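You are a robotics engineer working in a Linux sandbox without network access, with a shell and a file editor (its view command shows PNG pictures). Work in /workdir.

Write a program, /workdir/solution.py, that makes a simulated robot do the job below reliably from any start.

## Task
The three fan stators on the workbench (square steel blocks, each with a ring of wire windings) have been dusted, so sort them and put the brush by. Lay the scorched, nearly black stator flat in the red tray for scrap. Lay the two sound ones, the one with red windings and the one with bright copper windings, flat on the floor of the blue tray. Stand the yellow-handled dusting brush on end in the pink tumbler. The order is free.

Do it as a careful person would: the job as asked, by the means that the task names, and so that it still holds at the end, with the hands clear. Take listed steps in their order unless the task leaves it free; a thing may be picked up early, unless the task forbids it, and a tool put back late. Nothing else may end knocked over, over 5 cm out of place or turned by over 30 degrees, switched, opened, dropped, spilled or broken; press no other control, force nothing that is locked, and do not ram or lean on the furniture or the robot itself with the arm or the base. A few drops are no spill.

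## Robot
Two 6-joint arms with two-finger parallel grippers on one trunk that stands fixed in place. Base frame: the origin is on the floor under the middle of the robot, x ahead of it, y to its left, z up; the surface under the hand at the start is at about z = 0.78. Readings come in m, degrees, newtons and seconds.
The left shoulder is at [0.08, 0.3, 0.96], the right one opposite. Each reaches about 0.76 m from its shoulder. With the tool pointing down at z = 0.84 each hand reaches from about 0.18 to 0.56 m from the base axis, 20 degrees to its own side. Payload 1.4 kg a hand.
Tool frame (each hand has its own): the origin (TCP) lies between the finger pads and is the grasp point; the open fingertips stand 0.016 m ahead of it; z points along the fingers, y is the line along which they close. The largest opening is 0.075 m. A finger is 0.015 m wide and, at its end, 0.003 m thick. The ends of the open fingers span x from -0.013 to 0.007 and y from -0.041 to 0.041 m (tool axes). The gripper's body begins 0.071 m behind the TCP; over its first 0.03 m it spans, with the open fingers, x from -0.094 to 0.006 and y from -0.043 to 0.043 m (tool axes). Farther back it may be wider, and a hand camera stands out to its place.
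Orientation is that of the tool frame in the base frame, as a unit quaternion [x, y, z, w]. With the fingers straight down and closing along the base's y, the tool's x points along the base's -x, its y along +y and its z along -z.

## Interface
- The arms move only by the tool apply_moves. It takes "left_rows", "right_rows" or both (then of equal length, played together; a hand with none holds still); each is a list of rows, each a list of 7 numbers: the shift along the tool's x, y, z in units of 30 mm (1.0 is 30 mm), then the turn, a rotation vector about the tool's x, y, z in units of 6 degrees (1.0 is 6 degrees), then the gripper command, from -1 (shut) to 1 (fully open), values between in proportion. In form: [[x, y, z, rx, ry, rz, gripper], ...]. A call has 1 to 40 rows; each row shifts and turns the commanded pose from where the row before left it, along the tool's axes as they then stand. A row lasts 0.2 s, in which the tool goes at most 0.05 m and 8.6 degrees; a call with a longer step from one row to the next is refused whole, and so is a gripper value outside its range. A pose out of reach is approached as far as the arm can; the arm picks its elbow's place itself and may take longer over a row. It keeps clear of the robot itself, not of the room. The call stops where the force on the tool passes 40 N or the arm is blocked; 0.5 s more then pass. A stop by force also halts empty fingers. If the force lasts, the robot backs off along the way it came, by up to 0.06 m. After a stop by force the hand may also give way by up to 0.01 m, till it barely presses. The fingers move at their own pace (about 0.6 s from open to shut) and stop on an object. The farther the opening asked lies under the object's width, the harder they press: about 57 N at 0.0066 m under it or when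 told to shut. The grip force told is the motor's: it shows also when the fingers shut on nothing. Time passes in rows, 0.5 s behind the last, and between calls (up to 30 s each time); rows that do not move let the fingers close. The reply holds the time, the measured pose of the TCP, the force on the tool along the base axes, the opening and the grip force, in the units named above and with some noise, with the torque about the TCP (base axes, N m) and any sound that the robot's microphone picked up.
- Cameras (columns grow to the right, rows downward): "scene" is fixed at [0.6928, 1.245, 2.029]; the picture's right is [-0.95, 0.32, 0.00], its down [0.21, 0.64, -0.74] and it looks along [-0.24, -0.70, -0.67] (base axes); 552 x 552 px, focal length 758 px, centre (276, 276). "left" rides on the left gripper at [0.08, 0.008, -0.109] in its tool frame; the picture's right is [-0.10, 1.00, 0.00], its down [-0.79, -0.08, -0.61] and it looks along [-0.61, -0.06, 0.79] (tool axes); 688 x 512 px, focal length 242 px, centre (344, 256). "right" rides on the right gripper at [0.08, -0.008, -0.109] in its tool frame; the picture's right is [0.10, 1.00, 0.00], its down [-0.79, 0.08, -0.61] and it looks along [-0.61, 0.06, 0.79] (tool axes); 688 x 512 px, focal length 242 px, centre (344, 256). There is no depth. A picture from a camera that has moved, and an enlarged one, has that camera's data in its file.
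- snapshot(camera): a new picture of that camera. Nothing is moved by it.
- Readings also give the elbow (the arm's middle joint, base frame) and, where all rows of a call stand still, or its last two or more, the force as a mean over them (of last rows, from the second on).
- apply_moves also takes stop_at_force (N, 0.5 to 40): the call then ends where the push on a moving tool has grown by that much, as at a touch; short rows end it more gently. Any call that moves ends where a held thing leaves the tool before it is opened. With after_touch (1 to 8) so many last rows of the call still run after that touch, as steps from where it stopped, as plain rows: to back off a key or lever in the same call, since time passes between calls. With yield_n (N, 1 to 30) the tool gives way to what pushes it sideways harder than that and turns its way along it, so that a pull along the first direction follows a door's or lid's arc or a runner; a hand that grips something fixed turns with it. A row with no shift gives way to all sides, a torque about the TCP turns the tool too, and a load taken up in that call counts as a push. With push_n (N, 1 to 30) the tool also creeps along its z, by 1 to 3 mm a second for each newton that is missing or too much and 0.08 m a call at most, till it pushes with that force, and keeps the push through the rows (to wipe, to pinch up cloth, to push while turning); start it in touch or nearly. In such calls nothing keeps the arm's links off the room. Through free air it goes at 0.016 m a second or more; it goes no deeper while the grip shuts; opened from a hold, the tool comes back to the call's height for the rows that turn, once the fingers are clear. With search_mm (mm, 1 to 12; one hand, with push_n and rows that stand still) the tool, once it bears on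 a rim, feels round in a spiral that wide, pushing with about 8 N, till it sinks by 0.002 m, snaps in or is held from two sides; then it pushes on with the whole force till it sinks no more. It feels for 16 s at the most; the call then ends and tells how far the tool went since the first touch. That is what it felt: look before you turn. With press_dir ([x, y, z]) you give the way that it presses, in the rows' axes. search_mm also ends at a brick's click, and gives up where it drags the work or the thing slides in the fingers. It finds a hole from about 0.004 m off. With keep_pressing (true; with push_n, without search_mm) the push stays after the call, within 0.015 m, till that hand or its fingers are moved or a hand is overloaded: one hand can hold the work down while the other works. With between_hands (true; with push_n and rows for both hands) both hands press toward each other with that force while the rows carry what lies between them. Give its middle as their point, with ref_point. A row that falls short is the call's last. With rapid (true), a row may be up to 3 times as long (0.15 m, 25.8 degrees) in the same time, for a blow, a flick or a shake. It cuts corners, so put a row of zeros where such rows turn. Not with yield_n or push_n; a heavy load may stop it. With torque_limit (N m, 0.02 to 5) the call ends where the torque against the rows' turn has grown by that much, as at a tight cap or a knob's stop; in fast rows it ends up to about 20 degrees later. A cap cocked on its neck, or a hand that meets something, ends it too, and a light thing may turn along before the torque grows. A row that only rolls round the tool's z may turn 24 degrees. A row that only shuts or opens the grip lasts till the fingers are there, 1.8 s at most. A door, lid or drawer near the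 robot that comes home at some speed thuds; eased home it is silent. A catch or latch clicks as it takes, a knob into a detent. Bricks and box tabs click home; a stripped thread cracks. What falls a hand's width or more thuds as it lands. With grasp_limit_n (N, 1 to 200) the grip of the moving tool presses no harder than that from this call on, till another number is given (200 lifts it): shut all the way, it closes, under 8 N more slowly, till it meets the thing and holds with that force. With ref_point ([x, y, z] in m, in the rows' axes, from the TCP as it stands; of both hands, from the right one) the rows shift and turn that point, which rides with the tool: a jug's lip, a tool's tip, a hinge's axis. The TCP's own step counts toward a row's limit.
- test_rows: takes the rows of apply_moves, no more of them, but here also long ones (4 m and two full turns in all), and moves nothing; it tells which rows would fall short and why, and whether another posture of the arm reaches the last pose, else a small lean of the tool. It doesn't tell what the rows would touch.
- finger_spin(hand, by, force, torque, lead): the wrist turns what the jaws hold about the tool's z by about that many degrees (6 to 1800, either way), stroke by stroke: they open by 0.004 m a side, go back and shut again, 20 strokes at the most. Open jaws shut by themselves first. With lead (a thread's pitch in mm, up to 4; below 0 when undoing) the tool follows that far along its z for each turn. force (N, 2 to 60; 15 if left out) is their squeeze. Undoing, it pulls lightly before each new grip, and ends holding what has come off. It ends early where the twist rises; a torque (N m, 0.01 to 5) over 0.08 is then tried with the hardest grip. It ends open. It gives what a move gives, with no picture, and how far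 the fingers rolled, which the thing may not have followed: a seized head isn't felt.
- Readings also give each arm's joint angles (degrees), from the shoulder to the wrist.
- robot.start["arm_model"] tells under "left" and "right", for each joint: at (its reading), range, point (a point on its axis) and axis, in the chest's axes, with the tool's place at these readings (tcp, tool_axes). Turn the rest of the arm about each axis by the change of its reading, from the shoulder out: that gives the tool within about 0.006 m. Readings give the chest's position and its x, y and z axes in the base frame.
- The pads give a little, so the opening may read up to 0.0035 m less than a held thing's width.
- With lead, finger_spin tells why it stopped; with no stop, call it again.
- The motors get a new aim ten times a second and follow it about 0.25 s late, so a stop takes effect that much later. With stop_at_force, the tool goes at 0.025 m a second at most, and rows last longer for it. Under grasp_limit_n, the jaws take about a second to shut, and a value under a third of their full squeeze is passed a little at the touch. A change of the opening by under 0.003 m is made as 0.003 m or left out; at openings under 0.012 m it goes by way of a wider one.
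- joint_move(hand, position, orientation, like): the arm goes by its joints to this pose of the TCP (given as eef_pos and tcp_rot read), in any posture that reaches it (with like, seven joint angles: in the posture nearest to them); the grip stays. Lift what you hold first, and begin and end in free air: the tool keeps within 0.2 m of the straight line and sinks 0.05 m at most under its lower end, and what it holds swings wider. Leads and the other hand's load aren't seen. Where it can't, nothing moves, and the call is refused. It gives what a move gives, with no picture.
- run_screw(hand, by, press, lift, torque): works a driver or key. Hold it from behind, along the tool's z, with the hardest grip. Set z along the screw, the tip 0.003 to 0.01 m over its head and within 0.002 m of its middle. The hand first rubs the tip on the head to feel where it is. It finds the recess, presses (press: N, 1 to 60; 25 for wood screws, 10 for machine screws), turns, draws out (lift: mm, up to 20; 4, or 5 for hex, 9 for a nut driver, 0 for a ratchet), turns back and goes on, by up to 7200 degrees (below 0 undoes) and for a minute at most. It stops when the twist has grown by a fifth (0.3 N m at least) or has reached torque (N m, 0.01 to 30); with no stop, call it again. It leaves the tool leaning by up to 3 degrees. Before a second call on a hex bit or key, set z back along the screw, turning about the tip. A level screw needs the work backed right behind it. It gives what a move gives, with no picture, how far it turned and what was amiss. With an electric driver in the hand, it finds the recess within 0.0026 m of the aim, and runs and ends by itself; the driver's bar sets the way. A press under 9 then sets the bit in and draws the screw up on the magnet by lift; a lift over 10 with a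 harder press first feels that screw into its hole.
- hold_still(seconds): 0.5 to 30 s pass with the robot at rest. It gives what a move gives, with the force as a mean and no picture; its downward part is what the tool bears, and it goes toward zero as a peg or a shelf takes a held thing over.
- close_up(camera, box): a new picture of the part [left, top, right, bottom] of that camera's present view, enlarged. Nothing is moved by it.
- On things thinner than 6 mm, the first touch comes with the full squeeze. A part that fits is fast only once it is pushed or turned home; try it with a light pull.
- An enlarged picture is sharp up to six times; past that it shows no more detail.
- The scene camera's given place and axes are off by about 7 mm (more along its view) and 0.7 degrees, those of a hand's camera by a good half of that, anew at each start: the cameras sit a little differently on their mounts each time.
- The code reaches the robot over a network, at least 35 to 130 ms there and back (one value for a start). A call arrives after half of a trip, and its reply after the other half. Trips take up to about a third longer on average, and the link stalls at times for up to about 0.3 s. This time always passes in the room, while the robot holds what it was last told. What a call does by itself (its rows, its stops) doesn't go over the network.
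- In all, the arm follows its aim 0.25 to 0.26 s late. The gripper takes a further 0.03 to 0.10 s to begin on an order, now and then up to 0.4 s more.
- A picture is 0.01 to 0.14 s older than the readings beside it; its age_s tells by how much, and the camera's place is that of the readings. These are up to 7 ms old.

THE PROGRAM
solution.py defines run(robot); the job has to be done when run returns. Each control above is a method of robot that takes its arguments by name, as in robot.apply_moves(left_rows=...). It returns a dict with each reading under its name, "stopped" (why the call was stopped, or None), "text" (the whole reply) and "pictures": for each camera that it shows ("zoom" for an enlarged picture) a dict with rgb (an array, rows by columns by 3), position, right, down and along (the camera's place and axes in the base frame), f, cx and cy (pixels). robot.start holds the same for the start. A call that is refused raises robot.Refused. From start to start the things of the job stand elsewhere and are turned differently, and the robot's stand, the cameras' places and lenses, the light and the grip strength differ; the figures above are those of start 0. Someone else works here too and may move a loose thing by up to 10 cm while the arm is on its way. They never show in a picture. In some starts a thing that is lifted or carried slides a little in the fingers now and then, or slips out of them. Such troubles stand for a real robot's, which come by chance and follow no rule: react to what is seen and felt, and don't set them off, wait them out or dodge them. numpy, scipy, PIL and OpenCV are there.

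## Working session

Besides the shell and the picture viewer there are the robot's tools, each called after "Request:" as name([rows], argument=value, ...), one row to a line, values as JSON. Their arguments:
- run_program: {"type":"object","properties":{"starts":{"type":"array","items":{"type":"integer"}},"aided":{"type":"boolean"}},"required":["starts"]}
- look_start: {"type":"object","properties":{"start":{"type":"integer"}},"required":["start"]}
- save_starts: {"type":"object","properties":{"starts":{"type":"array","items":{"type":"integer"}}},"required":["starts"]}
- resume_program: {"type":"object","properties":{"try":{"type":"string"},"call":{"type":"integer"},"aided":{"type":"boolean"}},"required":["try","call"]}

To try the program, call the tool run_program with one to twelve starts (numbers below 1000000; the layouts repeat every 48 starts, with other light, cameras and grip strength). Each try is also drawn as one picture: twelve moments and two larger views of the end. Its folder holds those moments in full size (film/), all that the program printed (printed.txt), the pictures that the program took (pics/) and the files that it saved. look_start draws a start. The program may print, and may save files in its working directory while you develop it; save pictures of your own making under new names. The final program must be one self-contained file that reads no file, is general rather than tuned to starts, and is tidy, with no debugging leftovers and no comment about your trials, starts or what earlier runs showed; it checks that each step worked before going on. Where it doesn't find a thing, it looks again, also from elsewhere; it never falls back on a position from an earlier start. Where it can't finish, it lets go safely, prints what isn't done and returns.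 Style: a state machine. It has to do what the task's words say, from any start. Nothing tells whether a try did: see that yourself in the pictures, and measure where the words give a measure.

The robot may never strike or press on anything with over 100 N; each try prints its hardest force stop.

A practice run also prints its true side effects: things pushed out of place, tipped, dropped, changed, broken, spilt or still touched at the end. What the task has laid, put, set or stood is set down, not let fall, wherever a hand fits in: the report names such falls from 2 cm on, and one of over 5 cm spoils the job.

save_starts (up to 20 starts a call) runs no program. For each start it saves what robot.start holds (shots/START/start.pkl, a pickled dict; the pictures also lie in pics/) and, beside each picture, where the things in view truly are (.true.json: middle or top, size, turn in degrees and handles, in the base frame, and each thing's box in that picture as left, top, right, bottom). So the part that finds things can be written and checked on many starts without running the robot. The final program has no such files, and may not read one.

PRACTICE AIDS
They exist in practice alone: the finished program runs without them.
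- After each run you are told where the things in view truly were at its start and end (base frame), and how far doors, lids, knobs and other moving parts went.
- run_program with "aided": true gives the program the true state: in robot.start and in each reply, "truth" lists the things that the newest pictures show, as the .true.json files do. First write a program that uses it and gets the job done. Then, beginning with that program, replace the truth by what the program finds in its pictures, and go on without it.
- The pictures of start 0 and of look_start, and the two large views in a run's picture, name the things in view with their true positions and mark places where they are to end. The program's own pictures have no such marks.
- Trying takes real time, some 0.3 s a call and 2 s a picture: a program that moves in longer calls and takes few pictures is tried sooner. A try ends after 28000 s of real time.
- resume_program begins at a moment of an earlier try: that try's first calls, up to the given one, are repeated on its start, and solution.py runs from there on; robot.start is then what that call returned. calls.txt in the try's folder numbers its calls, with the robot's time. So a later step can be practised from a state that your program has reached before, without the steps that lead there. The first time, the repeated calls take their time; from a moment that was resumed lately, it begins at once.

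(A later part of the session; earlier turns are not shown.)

View /workdir/runs/048_start5003/film.png

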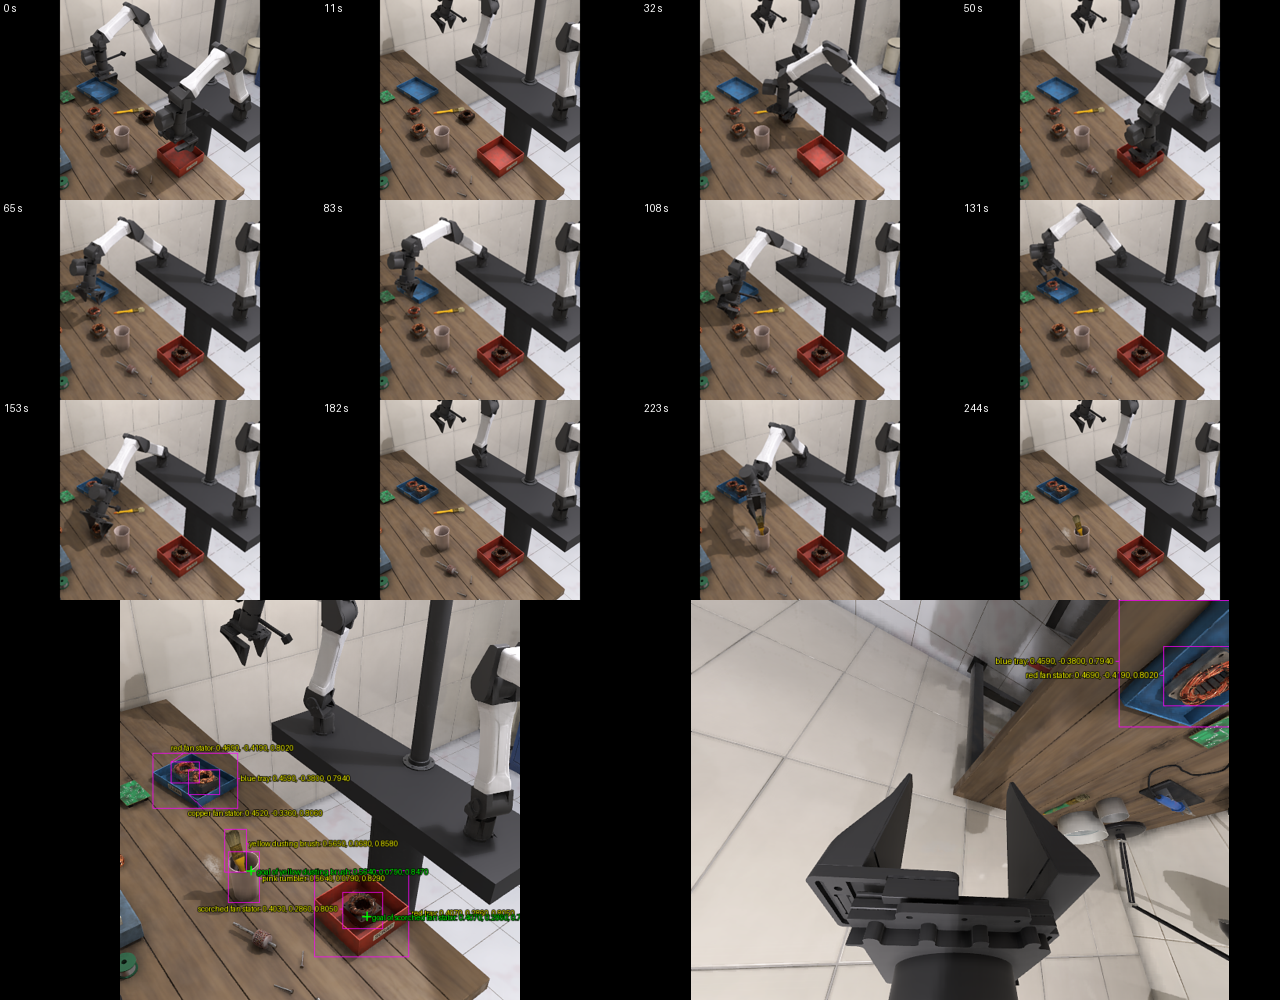

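Request:
run_program(starts=[5012,5013,5014,5015,5016,5017,5018,5019,5020,5021,5022,5023])

```text
start 5012: the program ran to its end; ended at 222 s after 192 calls; force stops 0; side effects: none; picture: runs/049_start5012/film.png
truly, at the start (base frame, m): scorched fan stator middle [0.393, 0.044, 0.802], turned -13.0 degrees; red tray top [0.367, 0.345, 0.783], turned -177.0 degrees; red fan stator middle [0.598, -0.168, 0.799], turned -171.0 degrees; blue tray top [0.379, -0.21, 0.783], turned 179.0 degrees; copper fan stator middle [0.635, -0.029, 0.804], turned -129.0 degrees; yellow dusting brush middle [0.474, -0.083, 0.785], turned 15.0 degrees; pink tumbler middle [0.48, 0.08, 0.829], turned -84.0 degrees; red tray middle [0.367, 0.345, 0.805], turned -177.0 degrees; blue tray middle [0.379, -0.21, 0.794], turned 179.0 degrees; stator bolt middle [0.567, 0.35, 0.783], turned -130.0 degrees; fan rotor middle [0.617, 0.251, 0.796], turned -70.0 degrees; fan regulator board middle [0.63, -0.375, 0.788], turned -86.0 degrees; stator bolt middle [0.635, 0.383, 0.783], turned -60.0 degrees; stator bolt middle [0.613, 0.447, 0.783], turned 20.0 degrees; stator bolt middle [0.649, 0.475, 0.783], turned -15.0 degrees; fan capacitor middle [0.6, 0.54, 0.787], turned -30.0 degrees
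truly, at the end (base frame, m): scorched fan stator middle [0.364, 0.346, 0.805], turned 94.0 degrees; red tray top [0.367, 0.345, 0.783], turned -177.0 degrees; red fan stator middle [0.421, -0.21, 0.802], turned 178.0 degrees; blue tray top [0.379, -0.21, 0.783], turned 179.0 degrees; copper fan stator middle [0.338, -0.208, 0.806], turned 152.0 degrees; yellow dusting brush middle [0.48, 0.099, 0.862], turned 92.0 degrees; pink tumbler middle [0.48, 0.08, 0.829], turned -84.0 degrees; red tray middle [0.367, 0.345, 0.805], turned -177.0 degrees
truly, parts that move: test key slides from 0 (shut) to 2 (open) mm: -0 at the start, -0 to -0 on the way, -0 at the end; bench scale tare button slides from 0 (shut) to 2 (open) mm: -0 at the start, -0 to -0 on the way, -0 at the end; tester power key slides from 0 (shut) to 2 (open) mm: -0 at the start, -0 to -0 on the way, -0 at the end
All done.

start 5013: the program ran to its end; ended at 204 s after 180 calls; force stops 0; side effects: none; picture: runs/049_start5013/film.png
truly, at the start (base frame, m): scorched fan stator middle [0.387, 0.037, 0.802], turned 167.0 degrees; red tray top [0.492, 0.34, 0.783], turned 123.0 degrees; red fan stator middle [0.627, -0.197, 0.799], turned 57.0 degrees; blue tray top [0.405, -0.362, 0.783], turned 93.0 degrees; copper fan stator middle [0.623, -0.087, 0.804], turned 17.0 degrees; yellow dusting brush middle [0.462, -0.064, 0.785], turned 8.0 degrees; pink tumbler middle [0.603, 0.045, 0.829], turned -136.0 degrees; blue tray middle [0.405, -0.362, 0.794], turned 93.0 degrees; red tray middle [0.492, 0.34, 0.805], turned 123.0 degrees; stator bolt middle [0.617, 0.35, 0.783], turned -130.0 degrees; fan rotor middle [0.667, 0.251, 0.796], turned -70.0 degrees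; fan regulator board middle [0.68, -0.375, 0.788], turned -86.0 degrees; stator bolt middle [0.685, 0.383, 0.783], turned -60.0 degrees; stator bolt middle [0.663, 0.447, 0.783], turned 20.0 degrees; fan capacitor middle [0.65, 0.54, 0.787], turned -30.0 degrees
truly, at the end (base frame, m): scorched fan stator middle [0.491, 0.341, 0.805], turned -148.0 degrees; red tray top [0.492, 0.34, 0.783], turned 123.0 degrees; red fan stator middle [0.406, -0.321, 0.802], turned 2.0 degrees; blue tray top [0.405, -0.362, 0.783], turned 93.0 degrees; copper fan stator middle [0.407, -0.402, 0.806], turned -85.0 degrees; yellow dusting brush middle [0.617, 0.049, 0.858], turned 30.0 degrees; pink tumbler middle [0.605, 0.046, 0.829], turned -136.0 degrees; blue tray middle [0.405, -0.362, 0.794], turned 93.0 degrees; red tray middle [0.492, 0.34, 0.805], turned 123.0 degrees
truly, parts that move: test key slides from 0 (shut) to 2 (open) mm: -0 at the start, -0 to -0 on the way, -0 at the end; tester power key slides from 0 (shut) to 2 (open) mm: -0 at the start, -0 to -0 on the way, -0 at the end; bench scale tare button slides from 0 (shut) to 2 (open) mm: -0 at the start, -0 to -0 on the way, -0 at the end
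All done.

start 5014: the program ran to its end; ended at 198 s after 178 calls; force stops 0; side effects: none; picture: runs/049_start5014/film.png
truly, at the start (base frame, m): scorched fan stator middle [0.323, 0.032, 0.802], turned 109.0 degrees; red tray top [0.395, 0.219, 0.783], turned 12.0 degrees; red fan stator middle [0.531, -0.207, 0.799], turned 9.0 degrees; blue tray top [0.341, -0.294, 0.783], turned 88.0 degrees; copper fan stator middle [0.533, -0.02, 0.804], turned 179.0 degrees; yellow dusting brush middle [0.324, -0.114, 0.785], turned 139.0 degrees; pink tumbler middle [0.588, 0.082, 0.829], turned -142.0 degrees; blue tray middle [0.341, -0.294, 0.794], turned 88.0 degrees; red tray middle [0.395, 0.219, 0.805], turned 12.0 degrees; stator bolt middle [0.517, 0.35, 0.783], turned -130.0 degrees; fan rotor middle [0.567, 0.251, 0.796], turned -70.0 degrees; fan regulator board middle [0.58, -0.375, 0.788], turned -86.0 degrees; fan capacitor middle [0.55, 0.54, 0.787], turned -30.0 degrees; hank of copper wire middle [0.715, -0.145, 0.786], turned -80.0 degrees; hank of burnt wire middle [0.745, -0.225, 0.786], turned -80.0 degrees; lead of the bench iron middle [0.725, -0.449, 0.786]
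truly, at the end (base frame, m): scorched fan stator middle [0.393, 0.219, 0.805], turned 102.0 degrees; red tray top [0.395, 0.219, 0.783], turned 12.0 degrees; red fan stator middle [0.343, -0.256, 0.802], turned 88.0 degrees; copper fan stator middle [0.337, -0.33, 0.806], turned 89.0 degrees; yellow dusting brush middle [0.587, 0.07, 0.858], turned -122.0 degrees; pink tumbler middle [0.588, 0.082, 0.829], turned -142.0 degrees; blue tray middle [0.341, -0.294, 0.794], turned 88.0 degrees
truly, parts that move: bench scale tare button slides from 0 (shut) to 2 (open) mm: -0 at the start, -0 to -0 on the way, -0 at the end; test key slides from 0 (shut) to 2 (open) mm: -0 at the start, -0 to -0 on the way, -0 at the end; tester power key slides from 0 (shut) to 2 (open) mm: -0 at the start, -0 to -0 on the way, -0 at the end; bottom right small parts cabinet drawer slides from 0 (shut) to 125 (open) mm: 0 at the start, 0 to 0 on the way, 0 at the end; third right small parts cabinet drawer slides from 0 (shut) to 125 (open) mm: 0 at the start, 0 to 0 on the way, 0 at the end; second right small parts cabinet drawer slides from 0 (shut) to 125 (open) mm: 0 at the start, 0 to 0 on the way, 0 at the end
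All done.

start 5015: the program ran to its end; ended at 244 s after 218 calls; force stops 0; side effects: none; picture: runs/049_start5015/film.png
truly, at the start (base frame, m): scorched fan stator middle [0.464, 0.141, 0.802], turned 148.0 degrees; red tray top [0.474, 0.342, 0.783], turned -122.0 degrees; red fan stator middle [0.588, -0.132, 0.799], turned -69.0 degrees; blue tray top [0.435, -0.209, 0.783], turned -88.0 degrees; copper fan stator middle [0.678, -0.04, 0.804], turned -85.0 degrees; yellow dusting brush middle [0.506, 0.005, 0.785], turned -41.0 degrees; pink tumbler middle [0.657, 0.081, 0.829], turned 65.0 degrees; red tray middle [0.474, 0.342, 0.805], turned -122.0 degrees; blue tray middle [0.435, -0.209, 0.794], turned -88.0 degrees; stator bolt middle [0.617, 0.4, 0.783], turned -130.0 degrees; fan rotor middle [0.667, 0.301, 0.796], turned -70.0 degrees; fan regulator board middle [0.68, -0.325, 0.788], turned -86.0 degrees; fan capacitor middle [0.65, 0.59, 0.787], turned -30.0 degrees; lead of the bench iron middle [0.825, -0.399, 0.786]
truly, at the end (base frame, m): scorched fan stator middle [0.469, 0.341, 0.805], turned 149.0 degrees; red tray top [0.474, 0.342, 0.783], turned -122.0 degrees; red fan stator middle [0.437, -0.169, 0.802], turned 2.0 degrees; copper fan stator middle [0.442, -0.251, 0.806], turned -15.0 degrees; yellow dusting brush middle [0.642, 0.076, 0.862], turned -169.0 degrees; pink tumbler middle [0.661, 0.079, 0.829], turned 65.0 degrees
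truly, parts that move: test key slides from 0 (shut) to 2 (open) mm: -0 at the start, -0 to -0 on the way, -0 at the end; tester power key slides from 0 (shut) to 2 (open) mm: -0 at the start, -0 to -0 on the way, -0 at the end; bench scale tare button slides from 0 (shut) to 2 (open) mm: -0 at the start, -0 to -0 on the way, -0 at the end
All done.

start 5016: the program ran to its end; ended at 223 s after 210 calls; force stops 0; side effects: none; picture: runs/049_start5016/film.png
truly, at the start (base frame, m): scorched fan stator middle [0.385, 0.017, 0.802], turned 35.0 degrees; red tray top [0.434, 0.288, 0.783], turned 134.0 degrees; red fan stator middle [0.604, -0.117, 0.799], turned -107.0 degrees; blue tray top [0.432, -0.303, 0.783], turned 131.0 degrees; copper fan stator middle [0.611, -0.027, 0.804], turned -90.0 degrees; yellow dusting brush middle [0.378, -0.06, 0.785], turned 0.0 degrees; pink tumbler middle [0.643, 0.08, 0.829], turned 26.0 degrees; red tray middle [0.434, 0.288, 0.805], turned 134.0 degrees; blue tray middle [0.432, -0.303, 0.794], turned 131.0 degrees; stator bolt middle [0.567, 0.35, 0.783], turned -130.0 degrees; fan rotor middle [0.617, 0.251, 0.796], turned -70.0 degrees; fan regulator board middle [0.63, -0.375, 0.788], turned -86.0 degrees; stator bolt middle [0.635, 0.383, 0.783], turned -60.0 degrees; fan capacitor middle [0.6, 0.54, 0.787], turned -30.0 degrees; hank of copper wire middle [0.765, -0.145, 0.786], turned -80.0 degrees; lead of the bench iron middle [0.775, -0.449, 0.786]
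truly, at the end (base frame, m): scorched fan stator middle [0.443, 0.291, 0.805], turned 43.0 degrees; red tray top [0.434, 0.288, 0.783], turned 133.0 degrees; red fan stator middle [0.399, -0.271, 0.802], turned 131.0 degrees; blue tray top [0.432, -0.303, 0.783], turned 131.0 degrees; copper fan stator middle [0.457, -0.335, 0.806], turned -135.0 degrees; yellow dusting brush middle [0.661, 0.077, 0.862], turned -13.0 degrees; pink tumbler middle [0.643, 0.08, 0.829], turned 25.0 degrees; blue tray middle [0.432, -0.303, 0.794], turned 131.0 degrees; red tray middle [0.434, 0.288, 0.805], turned 133.0 degrees
truly, parts that move: test key slides from 0 (shut) to 2 (open) mm: -0 at the start, -0 to -0 on the way, -0 at the end; tester power key slides from 0 (shut) to 2 (open) mm: -0 at the start, -0 to -0 on the way, -0 at the end; bench scale tare button slides from 0 (shut) to 2 (open) mm: -0 at the start, -0 to -0 on the way, -0 at the end
All done.

start 5017: the program ran to its end; ended at 199 s after 177 calls; force stops 0; side effects: none; picture: runs/049_start5017/film.png
truly, at the start (base frame, m): scorched fan stator middle [0.301, -0.039, 0.802], turned -34.0 degrees; red tray top [0.345, 0.186, 0.783], turned 15.0 degrees; red fan stator middle [0.515, -0.226, 0.799], turned 11.0 degrees; blue tray top [0.378, -0.376, 0.783], turned 87.0 degrees; copper fan stator middle [0.491, -0.109, 0.804], turned 47.0 degrees; yellow dusting brush middle [0.328, -0.11, 0.785], turned 0.0 degrees; pink tumbler middle [0.471, -0.005, 0.829], turned 70.0 degrees; blue tray middle [0.378, -0.376, 0.794], turned 87.0 degrees; red tray middle [0.345, 0.186, 0.805], turned 15.0 degrees; stator bolt middle [0.517, 0.3, 0.783], turned -130.0 degrees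; fan rotor middle [0.567, 0.201, 0.796], turned -70.0 degrees; stator bolt middle [0.585, 0.333, 0.783], turned -60.0 degrees; fan regulator board middle [0.58, -0.425, 0.788], turned -86.0 degrees; fan capacitor middle [0.55, 0.49, 0.787], turned -30.0 degrees; hank of copper wire middle [0.715, -0.195, 0.786], turned -80.0 degrees; hank of burnt wire middle [0.745, -0.275, 0.786], turned -80.0 degrees
truly, at the end (base frame, m): scorched fan stator middle [0.348, 0.187, 0.805], turned 16.0 degrees; red tray top [0.345, 0.186, 0.783], turned 15.0 degrees; red fan stator middle [0.38, -0.334, 0.802], turned -3.0 degrees; blue tray top [0.378, -0.376, 0.783], turned 87.0 degrees; copper fan stator middle [0.378, -0.413, 0.806], turned -2.0 degrees; yellow dusting brush middle [0.463, -0.005, 0.858], turned -155.0 degrees; pink tumbler middle [0.474, -0.001, 0.829], turned 70.0 degrees; blue tray middle [0.378, -0.376, 0.794], turned 87.0 degrees
truly, parts that move: bench scale tare button slides from 0 (shut) to 2 (open) mm: -0 at the start, -0 to -0 on the way, -0 at the end; test key slides from 0 (shut) to 2 (open) mm: -0 at the start, -0 to -0 on the way, -0 at the end; tester power key slides from 0 (shut) to 2 (open) mm: -0 at the start, -0 to -0 on the way, -0 at the end; station power key slides from 0 (shut) to 2 (open) mm: -0 at the start, -0 to -0 on the way, -0 at the end
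All done.

start 5018: the program ran to its end; ended at 198 s after 190 calls; force stops 0; side effects: none; picture: runs/049_start5018/film.png
truly, at the start (base frame, m): scorched fan stator middle [0.352, -0.012, 0.802], turned -133.0 degrees; red tray top [0.395, 0.155, 0.783], turned -80.0 degrees; red fan stator middle [0.608, -0.165, 0.799], turned 93.0 degrees; blue tray top [0.46, -0.365, 0.783], turned 92.0 degrees; copper fan stator middle [0.502, -0.031, 0.804], turned 13.0 degrees; yellow dusting brush middle [0.381, -0.131, 0.785], turned 19.0 degrees; pink tumbler middle [0.581, 0.057, 0.829], turned 178.0 degrees; blue tray middle [0.46, -0.365, 0.794], turned 92.0 degrees; red tray middle [0.395, 0.155, 0.805], turned -80.0 degrees; stator bolt middle [0.567, 0.3, 0.783], turned -130.0 degrees; fan rotor middle [0.617, 0.201, 0.796], turned -70.0 degrees; stator bolt middle [0.635, 0.333, 0.783], turned -60.0 degrees; fan regulator board middle [0.63, -0.425, 0.788], turned -86.0 degrees; fan capacitor middle [0.6, 0.49, 0.787], turned -30.0 degrees; hank of copper wire middle [0.765, -0.195, 0.786], turned -80.0 degrees; hank of burnt wire middle [0.795, -0.275, 0.786], turned -80.0 degrees
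truly, at the end (base frame, m): scorched fan stator middle [0.394, 0.155, 0.805], turned -81.0 degrees; red tray top [0.395, 0.155, 0.783], turned -80.0 degrees; red fan stator middle [0.459, -0.406, 0.802], turned 3.0 degrees; copper fan stator middle [0.462, -0.323, 0.806], turned -85.0 degrees; yellow dusting brush middle [0.591, 0.073, 0.862], turned 58.0 degrees; pink tumbler middle [0.581, 0.057, 0.829], turned 179.0 degrees; blue tray middle [0.46, -0.365, 0.794], turned 92.0 degrees
truly, parts that move: test key slides from 0 (shut) to 2 (open) mm: -0 at the start, -0 to -0 on the way, -0 at the end; tester power key slides from 0 (shut) to 2 (open) mm: -0 at the start, -0 to -0 on the way, -0 at the end; bench scale tare button slides from 0 (shut) to 2 (open) mm: -0 at the start, -0 to -0 on the way, -0 at the end
All done.

start 5019: the program ran to its end; ended at 336 s after 297 calls; force stops 0; side effects: none; picture: runs/049_start5019/film.png
truly, at the start (base frame, m): scorched fan stator middle [0.442, 0.059, 0.802], turned 122.0 degrees; red tray top [0.431, 0.249, 0.783], turned -18.0 degrees; red fan stator middle [0.564, -0.166, 0.799], turned 102.0 degrees; blue tray top [0.444, -0.341, 0.783], turned 38.0 degrees; copper fan stator middle [0.643, -0.071, 0.804], turned 156.0 degrees; yellow dusting brush middle [0.523, -0.006, 0.785], turned -89.0 degrees; pink tumbler middle [0.613, 0.081, 0.829], turned -131.0 degrees; red tray middle [0.431, 0.249, 0.805], turned -18.0 degrees; blue tray middle [0.444, -0.341, 0.794], turned 38.0 degrees; stator bolt middle [0.617, 0.35, 0.783], turned -130.0 degrees; fan rotor middle [0.667, 0.251, 0.796], turned -70.0 degrees; fan regulator board middle [0.68, -0.375, 0.788],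 turned -86.0 degrees; fan capacitor middle [0.65, 0.54, 0.787], turned -30.0 degrees
truly, at the end (base frame, m): scorched fan stator middle [0.434, 0.25, 0.805], turned 162.0 degrees; red tray top [0.431, 0.249, 0.783], turned -18.0 degrees; red fan stator middle [0.476, -0.317, 0.802], turned -141.0 degrees; blue tray top [0.444, -0.341, 0.783], turned 38.0 degrees; copper fan stator middle [0.411, -0.366, 0.806], turned -144.0 degrees; yellow dusting brush middle [0.597, 0.082, 0.862], turned 163.0 degrees; pink tumbler middle [0.613, 0.081, 0.829], turned -131.0 degrees
truly, parts that move: test key slides from 0 (shut) to 2 (open) mm: -0 at the start, -0 to -0 on the way, -0 at the end; bench scale tare button slides from 0 (shut) to 2 (open) mm: -0 at the start, -0 to -0 on the way, -0 at the end; tester power key slides from 0 (shut) to 2 (open) mm: -0 at the start, -0 to -0 on the way, -0 at the end
Stopped in CARRY: Stopped('stopped in row 8 (right hand): the held thing left the tool; the commanded pose is now the measured one')
All done.

start 5020: the program ran to its end; ended at 196 s after 186 calls; force stops 0; side effects: none; picture: runs/049_start5020/film.png
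truly, at the start (base frame, m): scorched fan stator middle [0.366, 0.045, 0.802], turned 103.0 degrees; red tray top [0.411, 0.21, 0.783], turned 3.0 degrees; red fan stator middle [0.451, -0.201, 0.799], turned -25.0 degrees; blue tray top [0.438, -0.364, 0.783], turned 4.0 degrees; copper fan stator middle [0.608, -0.078, 0.804], turned -114.0 degrees; yellow dusting brush middle [0.423, -0.086, 0.785], turned 145.0 degrees; pink tumbler middle [0.465, 0.032, 0.829], turned -167.0 degrees; blue tray middle [0.438, -0.364, 0.794], turned 4.0 degrees; red tray middle [0.411, 0.21, 0.805], turned 3.0 degrees; stator bolt middle [0.567, 0.3, 0.783], turned -130.0 degrees; fan rotor middle [0.617, 0.201, 0.796], turned -70.0 degrees; stator bolt middle [0.635, 0.333, 0.783], turned -60.0 degrees; fan regulator board middle [0.63, -0.425, 0.788], turned -86.0 degrees; fan capacitor middle [0.6, 0.49, 0.787], turned -30.0 degrees; hank of copper wire middle [0.765, -0.195, 0.786], turned -80.0 degrees; hank of burnt wire middle [0.795, -0.275, 0.786], turned -80.0 degrees
truly, at the end (base frame, m): scorched fan stator middle [0.411, 0.211, 0.805], turned 140.0 degrees; red tray top [0.411, 0.21, 0.783], turned 3.0 degrees; red fan stator middle [0.479, -0.366, 0.802], turned -88.0 degrees; blue tray top [0.438, -0.364, 0.783], turned 3.0 degrees; copper fan stator middle [0.4, -0.369, 0.806], turned -177.0 degrees; yellow dusting brush middle [0.458, 0.015, 0.862], turned -113.0 degrees; pink tumbler middle [0.465, 0.032, 0.829], turned -167.0 degrees; blue tray middle [0.438, -0.364, 0.794], turned 3.0 degrees
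truly, parts that move: test key slides from 0 (shut) to 2 (open) mm: -0 at the start, -0 to -0 on the way, -0 at the end; bench scale tare button slides from 0 (shut) to 2 (open) mm: -0 at the start, -0 to -0 on the way, -0 at the end
All done.

start 5021: the program ran to its end; ended at 203 s after 182 calls; force stops 0; side effects: none; picture: runs/049_start5021/film.png
truly, at the start (base frame, m): scorched fan stator middle [0.435, 0.072, 0.802], turned 162.0 degrees; red tray top [0.413, 0.342, 0.783], turned -156.0 degrees; red fan stator middle [0.614, -0.206, 0.799], turned -14.0 degrees; blue tray top [0.395, -0.351, 0.783], turned -87.0 degrees; copper fan stator middle [0.639, -0.09, 0.804], turned 165.0 degrees; yellow dusting brush middle [0.394, -0.037, 0.785], turned -17.0 degrees; pink tumbler middle [0.552, 0.137, 0.829], turned -120.0 degrees; red tray middle [0.413, 0.342, 0.805], turned -156.0 degrees; blue tray middle [0.395, -0.351, 0.794], turned -87.0 degrees; stator bolt middle [0.567, 0.35, 0.783], turned -130.0 degrees; fan rotor middle [0.617, 0.251, 0.796], turned -70.0 degrees; fan regulator board middle [0.63, -0.375, 0.788], turned -86.0 degrees; stator bolt middle [0.635, 0.383, 0.783], turned -60.0 degrees; stator bolt middle [0.613, 0.447, 0.783], turned 20.0 degrees; stator bolt middle [0.649, 0.475, 0.783], turned -15.0 degrees; fan capacitor middle [0.6, 0.54, 0.787], turned -30.0 degrees
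truly, at the end (base frame, m): scorched fan stator middle [0.414, 0.341, 0.805], turned -156.0 degrees; red tray top [0.413, 0.342, 0.783], turned -156.0 degrees; red fan stator middle [0.4, -0.392, 0.802], turned -87.0 degrees; blue tray top [0.395, -0.351, 0.783], turned -87.0 degrees; copper fan stator middle [0.39, -0.307, 0.806], turned 91.0 degrees; yellow dusting brush middle [0.552, 0.141, 0.864], turned 44.0 degrees; pink tumbler middle [0.552, 0.137, 0.829], turned -120.0 degrees; blue tray middle [0.395, -0.351, 0.794], turned -87.0 degrees; red tray middle [0.413, 0.342, 0.805], turned -156.0 degrees
truly, parts that move: test key slides from 0 (shut) to 2 (open) mm: -0 at the start, -0 to -0 on the way, -0 at the end; bench scale tare button slides from 0 (shut) to 2 (open) mm: -0 at the start, -0 to -0 on the way, -0 at the end; tester power key slides from 0 (shut) to 2 (open) mm: -0 at the start, -0 to -0 on the way, -0 at the end
All done.

start 5022: the program ran to its end; ended at 211 s after 180 calls; force stops 0; side effects: none; picture: runs/049_start5022/film.png
truly, at the start (base frame, m): scorched fan stator middle [0.347, 0.013, 0.802], turned -172.0 degrees; red tray top [0.401, 0.204, 0.783], turned -179.0 degrees; red fan stator middle [0.51, -0.168, 0.799], turned -20.0 degrees; blue tray top [0.375, -0.316, 0.783], turned 84.0 degrees; copper fan stator middle [0.481, -0.052, 0.804], turned -43.0 degrees; yellow dusting brush middle [0.334, -0.135, 0.785], turned 149.0 degrees; pink tumbler middle [0.532, 0.108, 0.829], turned 37.0 degrees; blue tray middle [0.375, -0.316, 0.794], turned 84.0 degrees; red tray middle [0.401, 0.204, 0.805], turned -179.0 degrees; stator bolt middle [0.517, 0.35, 0.783], turned -130.0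 degrees; fan rotor middle [0.567, 0.251, 0.796], turned -70.0 degrees; fan regulator board middle [0.58, -0.375, 0.788], turned -86.0 degrees; stator bolt middle [0.585, 0.383, 0.783], turned -60.0 degrees; stator bolt middle [0.563, 0.447, 0.783], turned 20.0 degrees; stator bolt middle [0.599, 0.475, 0.783], turned -15.0 degrees; fan capacitor middle [0.55, 0.54, 0.787], turned -30.0 degrees
truly, at the end (base frame, m): scorched fan stator middle [0.402, 0.209, 0.805], turned -179.0 degrees; red tray top [0.401, 0.204, 0.783], turned -179.0 degrees; red fan stator middle [0.379, -0.276, 0.802], turned -7.0 degrees; blue tray top [0.375, -0.316, 0.783], turned 84.0 degrees; copper fan stator middle [0.368, -0.358, 0.806], turned -97.0 degrees; yellow dusting brush middle [0.528, 0.095, 0.859], turned -140.0 degrees; pink tumbler middle [0.532, 0.108, 0.829], turned 36.0 degrees; blue tray middle [0.375, -0.316, 0.794], turned 84.0 degrees
truly, parts that move: bench scale tare button slides from 0 (shut) to 2 (open) mm: -0 at the start, -0 to -0 on the way, -0 at the end; test key slides from 0 (shut) to 2 (open) mm: -0 at the start, -0 to -0 on the way, -0 at the end; tester power key slides from 0 (shut) to 2 (open) mm: -0 at the start, -0 to -0 on the way, -0 at the end
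All done.

start 5023: the program ran to its end; ended at 256 s after 240 calls; force stops 0; side effects: none; picture: runs/049_start5023/film.png
truly, at the start (base frame, m): scorched fan stator middle [0.398, 0.031, 0.802], turned 21.0 degrees; red tray top [0.43, 0.345, 0.783], turned 82.0 degrees; red fan stator middle [0.59, -0.181, 0.799], turned -152.0 degrees; blue tray top [0.427, -0.348, 0.783], turned 164.0 degrees; copper fan stator middle [0.619, -0.08, 0.804], turned -7.0 degrees; yellow dusting brush middle [0.43, -0.095, 0.785], turned -131.0 degrees; pink tumbler middle [0.498, 0.049, 0.829], turned 118.0 degrees; red tray middle [0.43, 0.345, 0.805], turned 82.0 degrees; blue tray middle [0.427, -0.348, 0.794], turned 164.0 degrees; stator bolt middle [0.567, 0.35, 0.783], turned -130.0 degrees; fan rotor middle [0.617, 0.251, 0.796], turned -70.0 degrees; fan regulator board middle [0.63, -0.375, 0.788], turned -86.0 degrees; stator bolt middle [0.635, 0.383, 0.783], turned -60.0 degrees; fan capacitor middle [0.6, 0.54, 0.787], turned -30.0 degrees; hank of copper wire middle [0.765, -0.145, 0.786], turned -80.0 degrees; lead of the bench iron middle [0.775, -0.449, 0.786]
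truly, at the end (base frame, m): scorched fan stator middle [0.425, 0.345, 0.805], turned 80.0 degrees; red tray top [0.43, 0.345, 0.783], turned 81.0 degrees; red fan stator middle [0.454, -0.347, 0.802], turned 167.0 degrees; blue tray top [0.414, -0.366, 0.783], turned 164.0 degrees; copper fan stator middle [0.372, -0.354, 0.806], turned -1.0 degrees; yellow dusting brush middle [0.489, 0.051, 0.858], turned 176.0 degrees; pink tumbler middle [0.501, 0.05, 0.829], turned 118.0 degrees; blue tray middle [0.414, -0.366, 0.794], turned 164.0 degrees; red tray middle [0.43, 0.345, 0.805], turned 81.0 degrees
truly, parts that move: test key slides from 0 (shut) to 2 (open) mm: -0 at the start, -0 to -0 on the way, -0 at the end; bench scale tare button slides from 0 (shut) to 2 (open) mm: -0 at the start, -0 to -0 on the way, -0 at the end; tester power key slides from 0 (shut) to 2 (open) mm: -0 at the start, -0 to -0 on the way, -0 at the end
Stopped in CARRY: Stopped('stopped in row 12 (right hand): the held thing left the tool; the commanded pose is now the measured one')
All done.
```

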